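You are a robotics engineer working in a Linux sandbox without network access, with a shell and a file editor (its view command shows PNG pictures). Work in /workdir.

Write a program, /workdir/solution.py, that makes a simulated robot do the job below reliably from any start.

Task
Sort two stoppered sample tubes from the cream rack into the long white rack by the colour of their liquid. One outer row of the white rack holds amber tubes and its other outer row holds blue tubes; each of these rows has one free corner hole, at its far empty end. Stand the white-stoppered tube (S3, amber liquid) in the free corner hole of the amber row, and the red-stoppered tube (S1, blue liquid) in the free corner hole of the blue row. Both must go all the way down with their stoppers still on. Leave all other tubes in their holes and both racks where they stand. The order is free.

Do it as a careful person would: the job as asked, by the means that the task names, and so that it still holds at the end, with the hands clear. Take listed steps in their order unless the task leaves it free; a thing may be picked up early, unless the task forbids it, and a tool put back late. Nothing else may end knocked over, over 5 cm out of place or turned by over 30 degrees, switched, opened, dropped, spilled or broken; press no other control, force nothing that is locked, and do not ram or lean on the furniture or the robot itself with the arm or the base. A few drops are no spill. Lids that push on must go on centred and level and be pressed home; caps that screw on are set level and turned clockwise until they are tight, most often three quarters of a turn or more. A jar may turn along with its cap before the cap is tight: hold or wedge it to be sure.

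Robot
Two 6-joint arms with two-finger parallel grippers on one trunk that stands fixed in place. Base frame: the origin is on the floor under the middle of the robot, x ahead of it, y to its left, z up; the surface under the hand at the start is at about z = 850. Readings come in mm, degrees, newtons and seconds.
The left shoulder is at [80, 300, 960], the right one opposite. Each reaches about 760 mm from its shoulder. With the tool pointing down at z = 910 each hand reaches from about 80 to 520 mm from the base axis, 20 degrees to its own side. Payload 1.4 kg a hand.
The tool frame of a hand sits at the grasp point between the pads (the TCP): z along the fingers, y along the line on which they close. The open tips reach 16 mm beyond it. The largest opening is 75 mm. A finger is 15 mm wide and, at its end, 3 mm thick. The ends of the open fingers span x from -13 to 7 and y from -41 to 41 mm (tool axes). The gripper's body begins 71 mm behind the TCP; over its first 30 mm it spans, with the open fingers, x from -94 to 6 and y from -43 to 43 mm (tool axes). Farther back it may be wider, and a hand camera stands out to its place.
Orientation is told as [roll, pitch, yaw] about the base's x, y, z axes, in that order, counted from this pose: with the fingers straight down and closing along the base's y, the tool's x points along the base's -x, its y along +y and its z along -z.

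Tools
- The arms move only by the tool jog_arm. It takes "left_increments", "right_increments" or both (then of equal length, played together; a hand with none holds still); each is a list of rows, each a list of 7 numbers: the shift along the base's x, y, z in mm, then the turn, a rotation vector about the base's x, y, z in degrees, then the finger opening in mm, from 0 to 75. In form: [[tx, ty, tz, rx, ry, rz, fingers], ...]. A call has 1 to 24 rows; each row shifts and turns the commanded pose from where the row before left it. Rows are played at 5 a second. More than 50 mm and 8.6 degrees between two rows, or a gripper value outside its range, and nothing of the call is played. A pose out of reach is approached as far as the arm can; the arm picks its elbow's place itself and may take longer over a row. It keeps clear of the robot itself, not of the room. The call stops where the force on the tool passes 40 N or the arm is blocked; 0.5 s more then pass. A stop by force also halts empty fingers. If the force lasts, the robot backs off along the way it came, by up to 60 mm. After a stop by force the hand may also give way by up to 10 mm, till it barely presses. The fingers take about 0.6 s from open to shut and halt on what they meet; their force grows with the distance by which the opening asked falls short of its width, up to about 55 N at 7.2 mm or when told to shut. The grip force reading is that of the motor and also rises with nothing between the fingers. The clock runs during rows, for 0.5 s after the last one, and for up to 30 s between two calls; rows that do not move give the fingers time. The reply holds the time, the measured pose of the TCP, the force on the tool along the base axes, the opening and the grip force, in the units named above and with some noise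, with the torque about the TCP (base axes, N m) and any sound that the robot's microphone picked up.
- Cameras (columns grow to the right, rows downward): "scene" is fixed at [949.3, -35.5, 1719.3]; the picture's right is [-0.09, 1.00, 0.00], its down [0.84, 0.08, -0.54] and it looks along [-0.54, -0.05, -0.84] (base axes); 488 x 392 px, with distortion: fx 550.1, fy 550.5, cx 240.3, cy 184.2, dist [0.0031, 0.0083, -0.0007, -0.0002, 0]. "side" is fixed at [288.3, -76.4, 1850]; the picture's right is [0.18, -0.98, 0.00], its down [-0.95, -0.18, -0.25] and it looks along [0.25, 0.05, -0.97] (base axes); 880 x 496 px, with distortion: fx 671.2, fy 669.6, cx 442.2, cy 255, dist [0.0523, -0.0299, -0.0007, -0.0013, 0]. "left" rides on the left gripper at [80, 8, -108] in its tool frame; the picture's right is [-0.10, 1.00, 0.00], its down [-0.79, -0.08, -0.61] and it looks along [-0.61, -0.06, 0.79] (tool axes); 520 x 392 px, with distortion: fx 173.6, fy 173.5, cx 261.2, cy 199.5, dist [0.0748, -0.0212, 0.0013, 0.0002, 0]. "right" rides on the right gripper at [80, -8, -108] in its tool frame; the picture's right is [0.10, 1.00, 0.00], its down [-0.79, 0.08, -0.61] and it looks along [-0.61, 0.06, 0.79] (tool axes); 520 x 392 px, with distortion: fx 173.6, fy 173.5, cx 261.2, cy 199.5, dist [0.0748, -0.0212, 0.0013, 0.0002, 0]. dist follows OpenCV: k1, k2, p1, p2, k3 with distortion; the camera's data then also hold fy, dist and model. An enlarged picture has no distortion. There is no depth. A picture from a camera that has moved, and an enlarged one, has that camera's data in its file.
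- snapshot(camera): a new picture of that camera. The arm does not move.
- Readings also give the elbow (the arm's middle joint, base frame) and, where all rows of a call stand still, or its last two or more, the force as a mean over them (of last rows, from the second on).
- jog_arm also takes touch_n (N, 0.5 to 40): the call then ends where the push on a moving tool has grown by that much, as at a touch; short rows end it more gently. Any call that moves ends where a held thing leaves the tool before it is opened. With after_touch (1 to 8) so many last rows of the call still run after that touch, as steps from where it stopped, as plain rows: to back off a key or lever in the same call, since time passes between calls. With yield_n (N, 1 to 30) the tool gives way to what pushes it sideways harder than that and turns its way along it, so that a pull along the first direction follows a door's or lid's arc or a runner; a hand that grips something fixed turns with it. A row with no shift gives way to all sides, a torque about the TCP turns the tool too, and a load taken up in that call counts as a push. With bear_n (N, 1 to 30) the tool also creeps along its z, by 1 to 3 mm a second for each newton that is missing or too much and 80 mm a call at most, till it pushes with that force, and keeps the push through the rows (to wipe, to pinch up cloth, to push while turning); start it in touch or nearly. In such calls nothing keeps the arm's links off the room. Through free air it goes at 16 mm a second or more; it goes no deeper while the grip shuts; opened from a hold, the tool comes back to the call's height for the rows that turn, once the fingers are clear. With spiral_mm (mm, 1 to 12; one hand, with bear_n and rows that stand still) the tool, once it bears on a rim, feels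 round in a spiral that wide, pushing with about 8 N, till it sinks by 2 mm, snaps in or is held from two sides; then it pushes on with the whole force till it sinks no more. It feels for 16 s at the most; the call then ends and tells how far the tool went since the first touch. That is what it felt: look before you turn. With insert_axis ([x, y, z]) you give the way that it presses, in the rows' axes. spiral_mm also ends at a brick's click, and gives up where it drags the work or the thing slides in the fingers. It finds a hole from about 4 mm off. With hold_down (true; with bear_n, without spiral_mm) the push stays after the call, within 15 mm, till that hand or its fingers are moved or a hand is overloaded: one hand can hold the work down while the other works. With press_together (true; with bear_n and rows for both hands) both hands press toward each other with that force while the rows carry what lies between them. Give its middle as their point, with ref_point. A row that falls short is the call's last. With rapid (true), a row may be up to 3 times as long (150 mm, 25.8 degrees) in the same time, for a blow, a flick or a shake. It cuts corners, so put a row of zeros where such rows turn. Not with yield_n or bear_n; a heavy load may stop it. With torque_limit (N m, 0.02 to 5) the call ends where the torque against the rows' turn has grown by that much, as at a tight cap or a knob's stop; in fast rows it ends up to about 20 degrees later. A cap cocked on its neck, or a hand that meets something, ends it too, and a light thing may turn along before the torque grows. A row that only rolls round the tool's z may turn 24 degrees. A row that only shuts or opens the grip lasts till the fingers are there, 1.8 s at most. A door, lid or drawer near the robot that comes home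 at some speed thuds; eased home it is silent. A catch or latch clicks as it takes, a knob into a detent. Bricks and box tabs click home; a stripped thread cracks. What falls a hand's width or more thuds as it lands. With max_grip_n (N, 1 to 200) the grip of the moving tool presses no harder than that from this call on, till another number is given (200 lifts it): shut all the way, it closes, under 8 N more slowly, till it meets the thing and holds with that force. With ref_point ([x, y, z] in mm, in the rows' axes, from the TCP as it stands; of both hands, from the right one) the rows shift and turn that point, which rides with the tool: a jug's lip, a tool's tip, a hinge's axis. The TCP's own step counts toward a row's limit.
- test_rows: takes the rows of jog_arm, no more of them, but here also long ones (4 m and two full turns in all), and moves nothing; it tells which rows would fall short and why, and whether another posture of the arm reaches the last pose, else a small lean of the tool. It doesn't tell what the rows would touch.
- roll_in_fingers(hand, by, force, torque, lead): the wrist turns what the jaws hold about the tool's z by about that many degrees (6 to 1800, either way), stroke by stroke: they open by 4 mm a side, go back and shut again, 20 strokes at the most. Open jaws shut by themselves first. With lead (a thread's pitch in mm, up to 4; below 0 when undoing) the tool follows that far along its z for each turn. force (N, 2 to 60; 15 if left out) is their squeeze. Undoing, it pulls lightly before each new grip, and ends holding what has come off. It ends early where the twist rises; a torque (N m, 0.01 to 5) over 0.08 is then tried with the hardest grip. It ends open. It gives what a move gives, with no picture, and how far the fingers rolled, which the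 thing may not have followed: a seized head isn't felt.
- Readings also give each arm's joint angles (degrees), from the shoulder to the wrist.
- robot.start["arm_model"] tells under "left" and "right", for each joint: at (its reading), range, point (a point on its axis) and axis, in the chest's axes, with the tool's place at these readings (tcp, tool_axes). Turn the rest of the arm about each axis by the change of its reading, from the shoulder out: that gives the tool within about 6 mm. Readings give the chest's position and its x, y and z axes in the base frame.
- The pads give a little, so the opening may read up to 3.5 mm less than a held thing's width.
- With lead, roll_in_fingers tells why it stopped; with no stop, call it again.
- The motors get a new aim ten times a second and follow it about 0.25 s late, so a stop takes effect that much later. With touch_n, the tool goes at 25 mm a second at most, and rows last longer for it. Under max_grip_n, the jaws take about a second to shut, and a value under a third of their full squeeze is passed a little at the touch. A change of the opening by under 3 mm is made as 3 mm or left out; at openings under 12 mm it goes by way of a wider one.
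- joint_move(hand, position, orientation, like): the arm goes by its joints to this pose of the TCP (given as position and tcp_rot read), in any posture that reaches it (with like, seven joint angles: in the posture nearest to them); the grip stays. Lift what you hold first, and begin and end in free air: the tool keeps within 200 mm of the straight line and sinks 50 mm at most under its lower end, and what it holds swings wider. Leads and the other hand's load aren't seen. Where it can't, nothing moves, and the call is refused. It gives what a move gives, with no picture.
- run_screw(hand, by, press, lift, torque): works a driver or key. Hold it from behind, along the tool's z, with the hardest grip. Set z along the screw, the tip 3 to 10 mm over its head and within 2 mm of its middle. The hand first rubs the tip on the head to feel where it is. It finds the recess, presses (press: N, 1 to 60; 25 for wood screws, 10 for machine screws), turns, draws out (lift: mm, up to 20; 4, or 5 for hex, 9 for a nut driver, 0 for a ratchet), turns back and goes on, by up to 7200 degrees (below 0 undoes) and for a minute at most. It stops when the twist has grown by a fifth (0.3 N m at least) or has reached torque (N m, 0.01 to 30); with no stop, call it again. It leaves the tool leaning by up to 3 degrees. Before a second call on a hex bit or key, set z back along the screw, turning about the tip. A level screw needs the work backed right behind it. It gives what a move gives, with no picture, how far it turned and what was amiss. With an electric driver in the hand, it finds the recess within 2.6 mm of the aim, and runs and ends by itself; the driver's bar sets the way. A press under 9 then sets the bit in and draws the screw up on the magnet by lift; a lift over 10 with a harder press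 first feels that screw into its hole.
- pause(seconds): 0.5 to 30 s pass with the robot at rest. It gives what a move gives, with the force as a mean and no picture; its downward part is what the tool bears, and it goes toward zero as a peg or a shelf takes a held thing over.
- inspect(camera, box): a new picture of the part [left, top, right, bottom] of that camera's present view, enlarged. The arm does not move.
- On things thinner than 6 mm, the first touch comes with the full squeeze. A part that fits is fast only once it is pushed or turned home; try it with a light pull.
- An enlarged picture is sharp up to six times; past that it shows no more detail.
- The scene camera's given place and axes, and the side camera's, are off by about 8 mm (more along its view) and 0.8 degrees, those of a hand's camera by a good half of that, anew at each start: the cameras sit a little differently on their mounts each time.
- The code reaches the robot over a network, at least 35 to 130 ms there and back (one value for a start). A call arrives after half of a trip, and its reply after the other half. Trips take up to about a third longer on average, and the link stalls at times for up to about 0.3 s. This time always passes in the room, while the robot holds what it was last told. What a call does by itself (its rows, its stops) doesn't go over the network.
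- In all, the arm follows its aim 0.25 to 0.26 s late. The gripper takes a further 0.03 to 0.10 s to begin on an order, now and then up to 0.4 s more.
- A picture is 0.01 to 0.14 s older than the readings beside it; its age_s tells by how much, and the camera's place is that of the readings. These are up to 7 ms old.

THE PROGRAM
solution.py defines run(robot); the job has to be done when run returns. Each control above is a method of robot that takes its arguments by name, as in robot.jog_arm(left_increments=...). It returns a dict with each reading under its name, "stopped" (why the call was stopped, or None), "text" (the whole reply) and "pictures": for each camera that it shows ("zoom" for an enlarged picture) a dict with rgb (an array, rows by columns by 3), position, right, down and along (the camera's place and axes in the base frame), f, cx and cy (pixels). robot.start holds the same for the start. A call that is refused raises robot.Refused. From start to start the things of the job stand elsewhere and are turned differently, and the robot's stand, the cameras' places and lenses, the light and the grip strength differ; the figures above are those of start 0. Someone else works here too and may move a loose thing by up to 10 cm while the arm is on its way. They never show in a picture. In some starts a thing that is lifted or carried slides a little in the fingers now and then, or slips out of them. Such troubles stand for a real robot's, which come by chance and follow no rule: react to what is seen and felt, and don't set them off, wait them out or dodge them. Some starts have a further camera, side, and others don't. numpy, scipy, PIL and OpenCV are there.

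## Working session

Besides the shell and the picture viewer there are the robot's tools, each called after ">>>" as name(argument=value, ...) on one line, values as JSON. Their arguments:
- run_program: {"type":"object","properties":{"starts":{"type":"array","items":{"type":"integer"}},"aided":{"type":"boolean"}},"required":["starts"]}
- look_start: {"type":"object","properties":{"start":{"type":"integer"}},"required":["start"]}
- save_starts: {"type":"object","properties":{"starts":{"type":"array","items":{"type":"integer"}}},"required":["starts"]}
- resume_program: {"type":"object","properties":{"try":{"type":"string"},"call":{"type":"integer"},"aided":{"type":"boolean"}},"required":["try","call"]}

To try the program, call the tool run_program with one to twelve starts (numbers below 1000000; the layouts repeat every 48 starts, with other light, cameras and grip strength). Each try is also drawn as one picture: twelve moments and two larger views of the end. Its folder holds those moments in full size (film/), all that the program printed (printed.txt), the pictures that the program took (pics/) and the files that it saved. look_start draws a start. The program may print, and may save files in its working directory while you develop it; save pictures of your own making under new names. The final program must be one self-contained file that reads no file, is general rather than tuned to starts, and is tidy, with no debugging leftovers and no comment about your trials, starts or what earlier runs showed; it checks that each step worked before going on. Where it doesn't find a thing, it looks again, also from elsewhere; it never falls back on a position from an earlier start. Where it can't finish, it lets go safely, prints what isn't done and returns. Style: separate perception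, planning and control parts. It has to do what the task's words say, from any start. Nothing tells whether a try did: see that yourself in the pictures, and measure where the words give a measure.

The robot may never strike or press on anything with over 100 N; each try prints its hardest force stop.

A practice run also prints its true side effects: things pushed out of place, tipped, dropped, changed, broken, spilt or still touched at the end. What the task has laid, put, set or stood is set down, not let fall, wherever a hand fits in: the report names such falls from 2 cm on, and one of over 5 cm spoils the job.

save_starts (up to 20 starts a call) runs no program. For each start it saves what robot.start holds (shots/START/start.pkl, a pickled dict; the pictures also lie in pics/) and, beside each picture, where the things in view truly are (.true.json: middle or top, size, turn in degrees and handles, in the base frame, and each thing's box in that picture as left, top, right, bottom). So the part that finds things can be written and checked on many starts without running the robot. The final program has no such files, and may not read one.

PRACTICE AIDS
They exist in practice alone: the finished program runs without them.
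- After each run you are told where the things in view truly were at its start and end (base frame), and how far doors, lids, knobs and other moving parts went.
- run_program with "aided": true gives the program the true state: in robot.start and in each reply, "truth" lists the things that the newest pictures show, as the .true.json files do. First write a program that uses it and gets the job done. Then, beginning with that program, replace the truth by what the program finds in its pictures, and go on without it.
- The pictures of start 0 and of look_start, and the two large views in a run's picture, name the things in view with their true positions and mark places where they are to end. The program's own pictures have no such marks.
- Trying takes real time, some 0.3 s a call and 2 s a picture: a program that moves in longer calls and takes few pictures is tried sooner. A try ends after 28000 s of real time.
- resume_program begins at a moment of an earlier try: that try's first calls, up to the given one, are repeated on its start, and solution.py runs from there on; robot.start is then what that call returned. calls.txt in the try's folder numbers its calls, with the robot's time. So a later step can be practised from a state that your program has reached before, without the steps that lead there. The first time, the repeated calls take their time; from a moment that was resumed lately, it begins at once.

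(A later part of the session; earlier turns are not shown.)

>>> run_program(starts=[12,9,0,4,26,7], aided=true)

```text
start 12: the program ran to its end; ended at 87 s after 95 calls; force stops 0; side effects: sample is still touched; picture: runs/022_start12/film.png
truly, at the start (base frame, mm): sample tube middle [487.0, 251.0, 905.0], turned -90.0 degrees; white rack back row hole 15 top [697.0, -109.0, 887.0], turned -90.0 degrees; sample tube middle [487.0, 303.0, 905.0], turned -90.0 degrees; white rack front row hole 1 top [631.0, 103.0, 887.0], turned -90.0 degrees; tube stopper middle [487.0, 303.0, 957.0], turned -90.0 degrees; tube stopper middle [487.0, 251.0, 957.0], turned -90.0 degrees; cream tube rack middle [500.0, 237.0, 881.0], turned -90.0 degrees; glass test tube middle [512.0, 276.0, 905.0], turned -90.0 degrees; glass test tube middle [512.0, 225.0, 905.0], turned -90.0 degrees; blank tube middle [487.0, 173.0, 905.0], turned -90.0 degrees; glass test tube middle [633.0, -109.0, 937.0], turned -90.0 degrees; glass test tube middle [633.0, -94.0, 937.0], turned -90.0 degrees; glass test tube middle [633.0, -79.0, 937.0], turned -90.0 degrees; glass test tube middle [633.0, -64.0, 937.0], turned -90.0 degrees; glass test tube middle [632.0, -48.0, 937.0], turned -90.0 degrees; glass test tube middle [632.0, -33.0, 937.0], turned -90.0 degrees
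truly, at the end (base frame, mm): sample tube middle [485.0, 251.0, 905.0], turned -89.0 degrees; white rack back row hole 15 top [697.0, -109.0, 887.0], turned -90.0 degrees; sample tube middle [629.0, 104.0, 1008.0], turned -101.0 degrees; white rack front row hole 1 top [631.0, 103.0, 887.0], turned -90.0 degrees; tube stopper middle [630.0, 104.0, 1059.0], turned -101.0 degrees; glass test tube middle [697.0, 104.0, 937.0], turned -90.0 degrees; glass test tube middle [697.0, 89.0, 937.0], turned -90.0 degrees; glass test tube middle [697.0, 74.0, 937.0], turned -90.0 degrees; glass test tube middle [697.0, 58.0, 937.0], turned -90.0 degrees; glass test tube middle [697.0, 43.0, 937.0], turned -90.0 degrees; glass test tube middle [697.0, 28.0, 937.0], turned -90.0 degrees; glass test tube middle [697.0, 13.0, 937.0], turned -90.0 degrees; glass test tube middle [632.0, -18.0, 937.0], turned -90.0 degrees; glass test tube middle [697.0, -2.0, 937.0], turned -90.0 degrees; glass test tube middle [632.0, -33.0, 937.0], turned -90.0 degrees; white test tube rack middle [664.0, 6.0, 908.0], turned -90.0 degrees
truly, parts that move: vortex mixer speed dial turns from 0 (shut) to 140 (open) degrees: 0 at the start, 0 to 0 on the way, 0 at the end; vortex mixer mode dial turns from 0 (shut) to 100 (open) degrees: 50 at the start, 50 to 50 on the way, 50 at the end; controller power switch turns from -9 (shut) to 9 (open) degrees: -9 at the start, -9 to -9 on the way, -9 at the end; vortex mixer cup slides from 0 (shut) to 3 (open) mm: -0 at the start, -0 to -0 on the way, -0 at the end; colorimeter power switch turns from -9 (shut) to 9 (open) degrees: -9 at the start, -9 to -9 on the way, -9 at the end

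start 9: the program ran to its end; ended at 81 s after 95 calls; force stops 0; side effects: sample is still touched; picture: runs/022_start9/film.png
truly, at the start (base frame, mm): sample tube middle [383.0, 154.0, 905.0], turned -90.0 degrees; white rack back row hole 15 top [592.0, -206.0, 887.0], turned -90.0 degrees; sample tube middle [383.0, 206.0, 905.0], turned -90.0 degrees; white rack front row hole 1 top [526.0, 6.0, 887.0], turned -90.0 degrees; tube stopper middle [383.0, 206.0, 957.0], turned -90.0 degrees; glass test tube middle [408.0, 179.0, 905.0], turned -90.0 degrees; cream tube rack middle [396.0, 140.0, 881.0], turned -90.0 degrees; tube stopper middle [383.0, 154.0, 957.0], turned -90.0 degrees; glass test tube middle [528.0, -206.0, 937.0], turned -90.0 degrees; glass test tube middle [408.0, 128.0, 905.0], turned -90.0 degrees; glass test tube middle [528.0, -191.0, 937.0], turned -90.0 degrees; glass test tube middle [528.0, -176.0, 937.0], turned -90.0 degrees; glass test tube middle [528.0, -161.0, 937.0], turned -90.0 degrees; glass test tube middle [527.0, -145.0, 937.0], turned -90.0 degrees; glass test tube middle [527.0, -130.0, 937.0], turned -90.0 degrees; blank tube middle [383.0, 76.0, 905.0], turned -90.0 degrees
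truly, at the end (base frame, mm): sample tube middle [381.0, 154.0, 905.0], turned -89.0 degrees; white rack back row hole 15 top [592.0, -206.0, 887.0], turned -90.0 degrees; sample tube middle [525.0, 6.0, 1008.0], turned -130.0 degrees; white rack front row hole 1 top [526.0, 6.0, 887.0], turned -90.0 degrees; tube stopper middle [525.0, 6.0, 1060.0], turned -130.0 degrees; glass test tube middle [592.0, 7.0, 937.0], turned -90.0 degrees; glass test tube middle [592.0, -8.0, 937.0], turned -90.0 degrees; glass test tube middle [592.0, -23.0, 937.0], turned -90.0 degrees; glass test tube middle [592.0, -39.0, 937.0], turned -90.0 degrees; glass test tube middle [592.0, -54.0, 937.0], turned -90.0 degrees; glass test tube middle [592.0, -69.0, 937.0], turned -90.0 degrees; glass test tube middle [592.0, -84.0, 937.0], turned -90.0 degrees; glass test tube middle [527.0, -115.0, 937.0], turned -90.0 degrees; glass test tube middle [592.0, -99.0, 937.0], turned -90.0 degrees; glass test tube middle [527.0, -130.0, 937.0], turned -90.0 degrees; white test tube rack middle [559.0, -91.0, 908.0], turned -90.0 degrees
truly, parts that move: vortex mixer speed dial turns from 0 (shut) to 140 (open) degrees: 0 at the start, 0 to 0 on the way, 0 at the end; vortex mixer mode dial turns from 0 (shut) to 100 (open) degrees: 50 at the start, 50 to 50 on the way, 50 at the end; vortex mixer cup slides from 0 (shut) to 3 (open) mm: -0 at the start, -0 to -0 on the way, -0 at the end

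start 0: the program ran to its end; ended at 90 s after 100 calls; force stops 0; side effects: sample is still touched; picture: runs/022_start0/film.png
truly, at the start (base frame, mm): sample tube middle [487.0, 111.0, 905.0], turned -90.0 degrees; white rack back row hole 15 top [697.0, -249.0, 887.0], turned -90.0 degrees; sample tube middle [487.0, 163.0, 905.0], turned -90.0 degrees; white rack front row hole 1 top [631.0, -37.0, 887.0], turned -90.0 degrees; tube stopper middle [487.0, 163.0, 957.0], turned -90.0 degrees; glass test tube middle [512.0, 136.0, 905.0], turned -90.0 degrees; tube stopper middle [487.0, 111.0, 957.0], turned -90.0 degrees; cream tube rack middle [500.0, 97.0, 881.0], turned -90.0 degrees; glass test tube middle [512.0, 85.0, 905.0], turned -90.0 degrees; glass test tube middle [633.0, -249.0, 937.0], turned -90.0 degrees; glass test tube middle [633.0, -234.0, 937.0], turned -90.0 degrees; glass test tube middle [633.0, -219.0, 937.0], turned -90.0 degrees; glass test tube middle [633.0, -204.0, 937.0], turned -90.0 degrees; glass test tube middle [632.0, -188.0, 937.0], turned -90.0 degrees; glass test tube middle [632.0, -173.0, 937.0], turned -90.0 degrees; glass test tube middle [632.0, -158.0, 937.0], turned -90.0 degrees
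truly, at the end (base frame, mm): sample tube middle [486.0, 108.0, 905.0], turned -89.0 degrees; white rack back row hole 15 top [697.0, -249.0, 887.0], turned -90.0 degrees; sample tube middle [630.0, -36.0, 1008.0], turned -89.0 degrees; white rack front row hole 1 top [631.0, -37.0, 887.0], turned -90.0 degrees; tube stopper middle [630.0, -37.0, 1060.0], turned -89.0 degrees; glass test tube middle [697.0, -36.0, 937.0], turned -90.0 degrees; glass test tube middle [697.0, -51.0, 937.0], turned -90.0 degrees; glass test tube middle [697.0, -66.0, 937.0], turned -90.0 degrees; glass test tube middle [697.0, -82.0, 937.0], turned -90.0 degrees; glass test tube middle [697.0, -97.0, 937.0], turned -90.0 degrees; glass test tube middle [697.0, -112.0, 937.0], turned -90.0 degrees; glass test tube middle [697.0, -127.0, 937.0], turned -90.0 degrees; glass test tube middle [632.0, -158.0, 937.0], turned -90.0 degrees; glass test tube middle [697.0, -142.0, 937.0], turned -90.0 degrees; glass test tube middle [632.0, -173.0, 937.0], turned -90.0 degrees; glass test tube middle [632.0, -188.0, 937.0], turned -90.0 degrees
truly, parts that move: vortex mixer speed dial turns from 0 (shut) to 140 (open) degrees: 0 at the start, 0 to 0 on the way, 0 at the end; vortex mixer mode dial turns from 0 (shut) to 100 (open) degrees: 50 at the start, 50 to 50 on the way, 50 at the end; vortex mixer cup slides from 0 (shut) to 3 (open) mm: -0 at the start, -0 to -0 on the way, -0 at the end

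start 4: the program ran to its end; ended at 84 s after 95 calls; force stops 0; side effects: sample is still touched; picture: runs/022_start4/film.png
truly, at the start (base frame, mm): sample tube middle [437.0, 77.0, 905.0], turned -90.0 degrees; white rack back row hole 15 top [647.0, -283.0, 887.0], turned -90.0 degrees; sample tube middle [437.0, 129.0, 905.0], turned -90.0 degrees; white rack front row hole 1 top [581.0, -71.0, 887.0], turned -90.0 degrees; tube stopper middle [437.0, 129.0, 957.0], turned -90.0 degrees; glass test tube middle [583.0, -283.0, 937.0], turned -90.0 degrees; glass test tube middle [583.0, -268.0, 937.0], turned -90.0 degrees; glass test tube middle [583.0, -253.0, 937.0], turned -90.0 degrees; glass test tube middle [583.0, -238.0, 937.0], turned -90.0 degrees; glass test tube middle [582.0, -222.0, 937.0], turned -90.0 degrees; glass test tube middle [462.0, 102.0, 905.0], turned -90.0 degrees; glass test tube middle [582.0, -207.0, 937.0], turned -90.0 degrees; glass test tube middle [582.0, -192.0, 937.0], turned -90.0 degrees; tube stopper middle [437.0, 77.0, 957.0], turned -90.0 degrees; cream tube rack middle [450.0, 63.0, 881.0], turned -90.0 degrees; white test tube rack middle [614.0, -168.0, 908.0], turned -90.0 degrees
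truly, at the end (base frame, mm): sample tube middle [580.0, -70.0, 1008.0], turned -103.0 degrees; white rack back row hole 15 top [647.0, -283.0, 887.0], turned -90.0 degrees; sample tube middle [432.0, 127.0, 905.0], turned -89.0 degrees; white rack front row hole 1 top [581.0, -71.0, 887.0], turned -90.0 degrees; tube stopper middle [580.0, -70.0, 1060.0], turned -103.0 degrees; glass test tube middle [647.0, -70.0, 937.0], turned -90.0 degrees; glass test tube middle [647.0, -85.0, 937.0], turned -90.0 degrees; glass test tube middle [647.0, -100.0, 937.0], turned -90.0 degrees; glass test tube middle [647.0, -116.0, 937.0], turned -90.0 degrees; glass test tube middle [647.0, -131.0, 937.0], turned -90.0 degrees; glass test tube middle [647.0, -146.0, 937.0], turned -90.0 degrees; glass test tube middle [647.0, -161.0, 937.0], turned -90.0 degrees; glass test tube middle [582.0, -192.0, 937.0], turned -90.0 degrees; glass test tube middle [647.0, -176.0, 937.0], turned -90.0 degrees; glass test tube middle [582.0, -207.0, 937.0], turned -90.0 degrees; glass test tube middle [582.0, -222.0, 937.0], turned -90.0 degrees
truly, parts that move: vortex mixer speed dial turns from 0 (shut) to 140 (open) degrees: 0 at the start, 0 to 0 on the way, 0 at the end; controller power switch turns from -9 (shut) to 9 (open) degrees: -9 at the start, -9 to -9 on the way, -9 at the end

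start 26: the program ran to its end; ended at 79 s after 91 calls; force stops 0; side effects: sample is still touched; picture: runs/022_start26/film.png
truly, at the start (base frame, mm): sample tube middle [437.0, 437.0, 905.0], turned -90.0 degrees; white rack back row hole 15 top [647.0, 77.0, 887.0], turned -90.0 degrees; sample tube middle [437.0, 489.0, 905.0], turned -90.0 degrees; white rack front row hole 1 top [581.0, 289.0, 887.0], turned -90.0 degrees; tube stopper middle [437.0, 489.0, 957.0], turned -90.0 degrees; glass test tube middle [462.0, 462.0, 905.0], turned -90.0 degrees; tube stopper middle [437.0, 437.0, 957.0], turned -90.0 degrees; cream tube rack middle [450.0, 423.0, 881.0], turned -90.0 degrees; glass test tube middle [462.0, 411.0, 905.0], turned -90.0 degrees; controller power switch middle [637.0, -544.0, 913.0], turned to -9.0 degrees (shut -9.0, open 9.0); blank tube middle [437.0, 359.0, 905.0], turned -90.0 degrees; vortex mixer speed dial middle [578.0, 648.0, 883.0], turned to 0.0 degrees (shut 0.0, open 140.0); controller test button middle [635.0, -609.0, 909.0], slid to -0.0 (shut 0.0, open 2.0); vortex mixer mode dial middle [578.0, 703.0, 883.0], turned to 50.0 degrees (shut 0.0, open 100.0); glass test tube middle [583.0, 77.0, 937.0], turned -90.0 degrees; controller reset button middle [633.0, -654.0, 909.0], slid to -0.0 (shut 0.0, open 2.0)
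truly, at the end (base frame, mm): sample tube middle [647.0, 78.0, 1009.0], turned -130.0 degrees; white rack back row hole 15 top [647.0, 77.0, 887.0], turned -90.0 degrees; sample tube middle [435.0, 490.0, 905.0], turned -90.0 degrees; white rack front row hole 1 top [581.0, 289.0, 887.0], turned -90.0 degrees; tube stopper middle [648.0, 78.0, 1061.0], turned -130.0 degrees; glass test tube middle [583.0, 77.0, 937.0], turned -90.0 degrees; glass test tube middle [583.0, 92.0, 937.0], turned -90.0 degrees; glass test tube middle [583.0, 107.0, 937.0], turned -90.0 degrees; glass test tube middle [583.0, 122.0, 937.0], turned -90.0 degrees; glass test tube middle [582.0, 138.0, 937.0], turned -90.0 degrees; glass test tube middle [582.0, 153.0, 937.0], turned -90.0 degrees; glass test tube middle [582.0, 168.0, 937.0], turned -90.0 degrees; glass test tube middle [647.0, 184.0, 937.0], turned -90.0 degrees; glass test tube middle [647.0, 199.0, 937.0], turned -90.0 degrees; glass test tube middle [647.0, 214.0, 937.0], turned -90.0 degrees; white test tube rack middle [614.0, 192.0, 908.0], turned -90.0 degrees
truly, parts that move: controller power switch turns from -9 (shut) to 9 (open) degrees: -9 at the start, -9 to -9 on the way, -9 at the end; vortex mixer speed dial turns from 0 (shut) to 140 (open) degrees: 0 at the start, 0 to 0 on the way, 0 at the end; controller test button slides from 0 (shut) to 2 (open) mm: -0 at the start, -0 to -0 on the way, -0 at the end; vortex mixer mode dial turns from 0 (shut) to 100 (open) degrees: 50 at the start, 50 to 50 on the way, 50 at the end; controller reset button slides from 0 (shut) to 2 (open) mm: -0 at the start, -0 to -0 on the way, -0 at the end; vortex mixer cup slides from 0 (shut) to 3 (open) mm: -0 at the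 start, -0 to -0 on the way, -0 at the end

start 7: the program ran to its end; ended at 80 s after 99 calls; force stops 0; side effects: sample is still touched; picture: runs/022_start7/film.png
truly, at the start (base frame, mm): sample tube middle [437.0, 405.0, 905.0], turned -90.0 degrees; white rack back row hole 15 top [647.0, 45.0, 887.0], turned -90.0 degrees; sample tube middle [437.0, 457.0, 905.0], turned -90.0 degrees; white rack front row hole 1 top [581.0, 257.0, 887.0], turned -90.0 degrees; tube stopper middle [437.0, 457.0, 957.0], turned -90.0 degrees; glass test tube middle [462.0, 430.0, 905.0], turned -90.0 degrees; tube stopper middle [437.0, 405.0, 957.0], turned -90.0 degrees; cream tube rack middle [450.0, 391.0, 881.0], turned -90.0 degrees; controller power switch middle [637.0, -544.0, 913.0], turned to -9.0 degrees (shut -9.0, open 9.0); glass test tube middle [462.0, 379.0, 905.0], turned -90.0 degrees; blank tube middle [437.0, 327.0, 905.0], turned -90.0 degrees; vortex mixer speed dial middle [578.0, 648.0, 883.0], turned to 0.0 degrees (shut 0.0, open 140.0); controller test button middle [635.0, -609.0, 909.0], slid to -0.0 (shut 0.0, open 2.0); vortex mixer mode dial middle [578.0, 703.0, 883.0], turned to 50.0 degrees (shut 0.0, open 100.0); glass test tube middle [583.0, 45.0, 937.0], turned -90.0 degrees; glass test tube middle [583.0, 60.0, 937.0], turned -90.0 degrees
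truly, at the end (base frame, mm): sample tube middle [435.0, 404.0, 905.0], turned -89.0 degrees; white rack back row hole 15 top [647.0, 45.0, 887.0], turned -90.0 degrees; sample tube middle [580.0, 258.0, 1006.0], turned -117.0 degrees; white rack front row hole 1 top [581.0, 257.0, 887.0], turned -90.0 degrees; tube stopper middle [580.0, 258.0, 1058.0], turned -117.0 degrees; glass test tube middle [647.0, 258.0, 937.0], turned -90.0 degrees; glass test tube middle [647.0, 243.0, 937.0], turned -90.0 degrees; glass test tube middle [647.0, 228.0, 937.0], turned -90.0 degrees; glass test tube middle [647.0, 212.0, 937.0], turned -90.0 degrees; glass test tube middle [647.0, 197.0, 937.0], turned -90.0 degrees; glass test tube middle [647.0, 182.0, 937.0], turned -90.0 degrees; glass test tube middle [647.0, 167.0, 937.0], turned -90.0 degrees; glass test tube middle [582.0, 136.0, 937.0], turned -90.0 degrees; glass test tube middle [647.0, 152.0, 937.0], turned -90.0 degrees; glass test tube middle [582.0, 121.0, 937.0], turned -90.0 degrees; white test tube rack middle [614.0, 160.0, 908.0], turned -90.0 degrees
truly, parts that move: controller power switch turns from -9 (shut) to 9 (open) degrees: -9 at the start, -9 to -9 on the way, -9 at the end; vortex mixer speed dial turns from 0 (shut) to 140 (open) degrees: 0 at the start, 0 to 0 on the way, 0 at the end; controller test button slides from 0 (shut) to 2 (open) mm: -0 at the start, -0 to -0 on the way, -0 at the end; vortex mixer mode dial turns from 0 (shut) to 100 (open) degrees: 50 at the start, 50 to 50 on the way, 50 at the end; vortex mixer cup slides from 0 (shut) to 3 (open) mm: -0 at the start, -0 to -0 on the way, -0 at the end; colorimeter power switch turns from -9 (shut) to 9 (open) degrees: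 -9 at the start, -9 to -9 on the way, -9 at the end
```

```bash
cd /workdir; ls; wc -l src/*.py; cat src/a_geometry.py src/b_models.py
```

```text
__pycache__
an1.py
an3.py
cal11.pkl
cal8.pkl
dbg.py
dev.py
exp1.py
exp10.py
exp2.py
exp3.py
exp4.py
exp5.py
exp6.py
exp7.py
exp8.py
exp9.py
exp_base.py
expb.py
expr.py
geo1.py
geo2.py
geo3.py
geo_c.pkl
geo_init.pkl
geo_w.pkl
kin.py
lg.py
mk.sh
mont.py
pc.py
pics
plot.py
runs
shots
solution.py
src
start0
summ.py
t1.py
t10.py
t11.py
t12.py
t13.py
t14.py
t15.py
t16.py
t17.py
t18.py
t2.py
t3.py
t4.py
t5.py
t6.py
t7.py
t8.py
t9.py
t_fit.py
t_scan.py
tile.py
trk.py
v
   73 src/a_geometry.py
  154 src/b_models.py
  383 src/c_perception.py
   93 src/d_kinematics.py
   97 src/e_planner.py
   56 src/f_control.py
  134 src/g_hand.py
  129 src/h_skills.py
  112 src/i_job.py
 1231 total
"""Moves two stoppered tubes from the cream rack to their corner holes in the white rack.

Parts: geometry, object models, perception, planning, control, and the job itself.
Lengths are in mm; angles are in radians unless a name or a comment says degrees.
"""
import itertools
from collections import namedtuple

import cv2
import numpy as np
from scipy import fft, ndimage, optimize
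from scipy.spatial.transform import Rotation

# ----------------------------------------------------------------------------- geometry

UP = np.array([0.0, 0.0, 1.0])
TOOL_DOWN = np.diag([-1.0, 1.0, -1.0])


def unit(v):
    v = np.asarray(v, float)
    return v / np.maximum(np.linalg.norm(v, axis=-1, keepdims=True), 1e-12)


def turn(vector):
    """Rotation matrix of a rotation vector."""
    return cv2.Rodrigues(np.asarray(vector, float).reshape(3, 1))[0]


def turn_vector(matrix):
    return Rotation.from_matrix(matrix).as_rotvec()


def turn_onto(a, b):
    """The smallest rotation that takes direction a to direction b."""
    axis = np.cross(a, b)
    return turn(unit(axis) * np.arctan2(np.linalg.norm(axis), np.dot(a, b)))


def frame(rotation=None, origin=(0, 0, 0)):
    """A 4 x 4 pose."""
    pose = np.eye(4)
    if rotation is not None:
        u, _, vt = np.linalg.svd(rotation)
        pose[:3, :3] = u @ vt
    pose[:3, 3] = origin
    return pose


def inverse(pose):
    return frame(pose[:3, :3].T, -pose[:3, :3].T @ pose[:3, 3])


def apply(pose, points):
    return np.asarray(points, float) @ pose[:3, :3].T + pose[:3, 3]


def nudge(step, centre=(0, 0, 0)):
    """The motion that turns by step[3:] about centre and shifts by step[:3]."""
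    pose = np.eye(4)
    pose[:3, :3] = turn(step[3:])
    pose[:3, 3] = centre - pose[:3, :3] @ centre + step[:3]
    return pose


def difference(a, b):
    """Shift and rotation vector that take pose b to pose a."""
    return np.r_[a[:3, 3] - b[:3, 3], turn_vector(a[:3, :3] @ b[:3, :3].T)]


def tool_rotation(pitch, yaw, roll=0.0):
    """Tool axes for angles in degrees; pitch 0 points down and pitch 90 ahead."""
    return Rotation.from_euler("xyz", [roll, -pitch, yaw], degrees=True).as_matrix() @ TOOL_DOWN


# ----------------------------------------------------------------------------- object models

TABLE_Z = 850.0
TUBE_RADIUS, TUBE_LENGTH = 6.0, 100.0
STOPPER_RADIUS, STOPPER_HEIGHT = 7.0, 11.0
FILL_HEIGHT = 80.0      # of the open tubes, which are clear above it
FINGER_EDGE, FINGER_REACH = 7.0, 16.0       # a fingertip's corner, along the tool's x and z
BLUE, AMBER, RED = range(3)


def line_samples(a, b, spacing=4.0):
    """Points on a straight edge, each followed by the edge's direction."""
    a, b = np.array(a, float), np.array(b, float)
    count = max(2, round(np.linalg.norm(b - a) / spacing))
    points = a + np.outer((np.arange(count) + 0.5) / count, b - a)
    return np.c_[points, np.tile(unit(b - a), (count, 1))]


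def ring_samples(x, y, z, radius, count=12):
    """Points on a level circle, each followed by its tangent."""
    angle = (np.arange(count) + 0.5) * 2 * np.pi / count
    cos, sin, zero = np.cos(angle), np.sin(angle), np.zeros(count)
    return np.c_[x + radius * cos, y + radius * sin, zero + z, -sin, cos, zero]


class Rack:
    """A rack in its own frame: origin on the table under its middle, y along its rows."""

    def __init__(self, name, rows, columns, pitch, hole_radius, plates, shelves, half_width, ends, guide, seat):
        self.name, self.pitch = name, np.array(pitch)
        self.top, self.guide, self.seat = plates[0][1], guide, seat     # where a tube's bottom meets each plate
        grid = np.stack(np.meshgrid(np.arange(rows) - (rows - 1) / 2,
                                    np.arange(columns) - (columns - 1) / 2, indexing="ij"), -1)
        self.holes = grid * self.pitch
        inner, outer, end_width, end_height = ends
        self.size = np.array([end_width, outer, end_height])
        self.boxes, rims, outline = [], [], []
        for low, high in plates:
            rims += [ring_samples(x, y, high, hole_radius) for x, y in self.holes.reshape(-1, 2)]
        for low, high in plates + shelves:
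            self.boxes.append(((-half_width, -inner, low), (half_width, inner, high)))
            for x, z in itertools.product((-half_width, half_width), (low, high)):
                outline.append(line_samples((x, 2 - inner, z), (x, inner - 2, z)))
        for side in (-1, 1):
            near, far = sorted((side * inner, side * outer))
            self.boxes.append(((-end_width, near, 0), (end_width, far, end_height)))
            for y in (near, far):
                outline.append(line_samples((3 - end_width, y, end_height), (end_width - 3, y, end_height)))
                outline += [line_samples((x, y, 4), (x, y, end_height - 3)) for x in (-end_width, end_width)]
            outline.append(line_samples((3 - end_width, side * inner, self.top),
                                        (end_width - 3, side * inner, self.top)))
        self.edges = np.vstack(rims + outline)
        self.is_rim = np.arange(len(self.edges)) < sum(map(len, rims))
        self.corners = np.array(list(itertools.product(*zip(self.size * (-1, -1, 0), self.size))))
        self.blocks = [((0, 0), (end_width, inner), self.top)]      # (middle, half size, top) of its solid parts
        self.blocks += [((0, side * (inner + outer) / 2), (end_width, (outer - inner) / 2), end_height)
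                        for side in (-1, 1)]
        self.tubes = {}     # hole: top of the tube that stands in it
        self.marks = np.zeros((0, 5))   # (x, y, z, colour, weight): where a colour should or shouldn't show

    def hidden(self, points, eye, by_tubes=True):
        """Which points the rack's own parts hide from an eye (all in the rack's frame)."""
        ray = eye - points
        ray[np.abs(ray) < 1e-6] = 1e-6
        hidden = np.zeros(len(points), bool)
        for low, high in self.boxes:
            a, b = (np.add(low, 0.15) - points) / ray, (np.subtract(high, 0.15) - points) / ray
            enter, leave = np.minimum(a, b).max(1), np.maximum(a, b).min(1)
            hidden |= (enter < leave) & (leave > 0)
        for hole, top in self.tubes.items() if by_tubes else []:
            opaque = top if top > self.seat + TUBE_LENGTH else self.seat + FILL_HEIGHT
            hidden |= behind_tube(points, eye, hole, self.seat, opaque, TUBE_RADIUS + 0.4)
        return hidden


def behind_tube(points, eye, axis, low, high, radius):
    """Which points an upright cylinder hides from an eye."""
    ray, offset = eye - points, points[:, :2] - axis
    flat = (ray[:, :2] ** 2).sum(1) + 1e-9
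    nearest = -(offset * ray[:, :2]).sum(1) / flat
    depth = radius ** 2 - ((offset + nearest[:, None] * ray[:, :2]) ** 2).sum(1)
    half = np.sqrt(np.maximum(depth, 0) / flat)
    a, b = (np.array([[low], [high]]) - points[:, 2]) / (ray[:, 2] + 1e-9)
    enter = np.maximum(np.maximum(nearest - half, np.minimum(a, b)), 0)
    return (depth > 0) & (enter < np.minimum(nearest + half, np.maximum(a, b)))


def cream_rack():
    return Rack("cream", 2, 6, (26.0, 26.0), 6.8, plates=[(57.0, 60.0), (22.0, 25.0)], shelves=[(1.4, 4.4)],
                half_width=32.0, ends=(80.5, 84.0, 32.4, 61.7), guide=25.0, seat=5.0)


def white_rack(mirrored=False):
    """The white rack, amber tubes in its +x row; mirrored tells at which end they stand."""
    rack = Rack("white", 4, 15, (21.55, 15.15), 6.5, plates=[(91.5, 103.0), (57.5, 69.1)],
                shelves=[(26.6, 36.2), (3.0, 15.2)], half_width=41.8, ends=(117.7, 124.7, 42.0, 115.0),
                guide=73.0, seat=37.0)
    rack.blocks += [((0, side * 134), (24, 10), 111.0) for side in (-1, 1)]     # a handle, at either end
    marks, rack.goals = [], {}
    for colour, row, count in ((AMBER, rack.holes[-1, ::-1], 8), (BLUE, rack.holes[0], 7)):
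        row = row * (1, -1 if mirrored else 1)
        rack.goals[colour] = tuple(row[-1] * (1.015, 1))
        rack.tubes.update({(x, y): rack.seat + TUBE_LENGTH for x, y in row[:count]})
        for index, (x, y) in enumerate(row[:-1]):
            marks += [(x, y, z, colour, 1 if index < count else -1) for z in (45, 74, 81, 105, 109)]
    rack.marks = np.array(marks, float)
    return rack


def tube_edges(eye):
    """The edges that a stoppered tube shows to an eye, in its own frame: z along it from its bottom."""
    front = unit(eye * (1, 1, 0))
    side = np.cross(UP, front)
    edges = []
    for radius, low, high, spacing in ((5.2, 8, 51, 2.5), (6.0, 6, 71, 5.0), (5.05, 95.5, 98.5, 1.0),
                                       (STOPPER_RADIUS, 101, 110, 1.5)):
        edges += [line_samples(x * side + low * UP, x * side + high * UP, spacing) for x in (-radius, radius)]
    for radius, z in ((5.2, 9.5), (5.2, 52.5), (6.05, 72.0), (6.05, 86.0), (4.1, 92.3), (6.7, 100.3), (6.5, 111.0)):
        ring = ring_samples(0, 0, z, radius, 28)
        far_side = (z > 110 and eye[2] > z) or (90 < z < 95 and eye[2] < z)
        edges.append(ring[ring[:, :3] @ front * (-1 if far_side else 1) > 0.6 * radius])
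    down = np.cross(side, unit(eye - TUBE_RADIUS * UP))
    angle = np.linspace(-1.2, 1.2, 13)[:, None]
    for radius in (TUBE_RADIUS, 5.15):
        edges.append(np.c_[TUBE_RADIUS * UP + radius * (np.cos(angle) * down + np.sin(angle) * side),
                           np.cos(angle) * side - np.sin(angle) * down])
    return np.vstack(edges)


def liquid_marks(eye):
    """Points (x, y, z, weight) where the liquid's colour should, or shouldn't, show to an eye."""
    front = unit(eye * (1, 1, 0))
    side = np.cross(UP, front)
    marks = [(*(x * side + z * UP), weight) for z in range(18, 48, 3)
             for x, weight in ((-7, -1), (-4, 1), (0, 1), (4, 1), (7, -1))]
    marks += [(*(5 * front + x * side + z * UP), weight) for x in (-2, 0, 2)
              for z, weight in ((6, -1), (8, -1), (16, 1), (48, 1), (50, 1), (62, -1))]
    return np.array(marks)


def gripper_points(opening, camera_y):
    """Points (tool frame) on those sides of the gripper that come near things, each with a margin to keep."""
    points = []
    for z, side in itertools.product(np.arange(FINGER_REACH, -72, -4), (-1, 1)):
        thickness = np.interp(-z, (-16, 8, 45, 71), (3, 8, 27, 30))
        points += [(FINGER_EDGE, side * (opening / 2 + y), z, 0) for y in np.linspace(0, thickness, 5)]
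        points += [(x, side * (opening / 2 + thickness), z, 0) for x in np.arange(0, 0.93 * z - 21, -6)[:6]]
    points += [(x, y, z, 2) for x, y in [(7, y) for y in range(-45, 46, 6)] + [(-10, -45), (-10, 45)]
               for z in range(-71, -102, -6)]
    points += [(x, camera_y * x / 85, -120, 9) for x in range(0, 80, 6)]
    points += [(x, camera_y + y, z, 5) for x, y, z in itertools.product((72, 86, 100), (-11, 0, 11), (-107, -120, -133))]
    return np.array(points, float)
```

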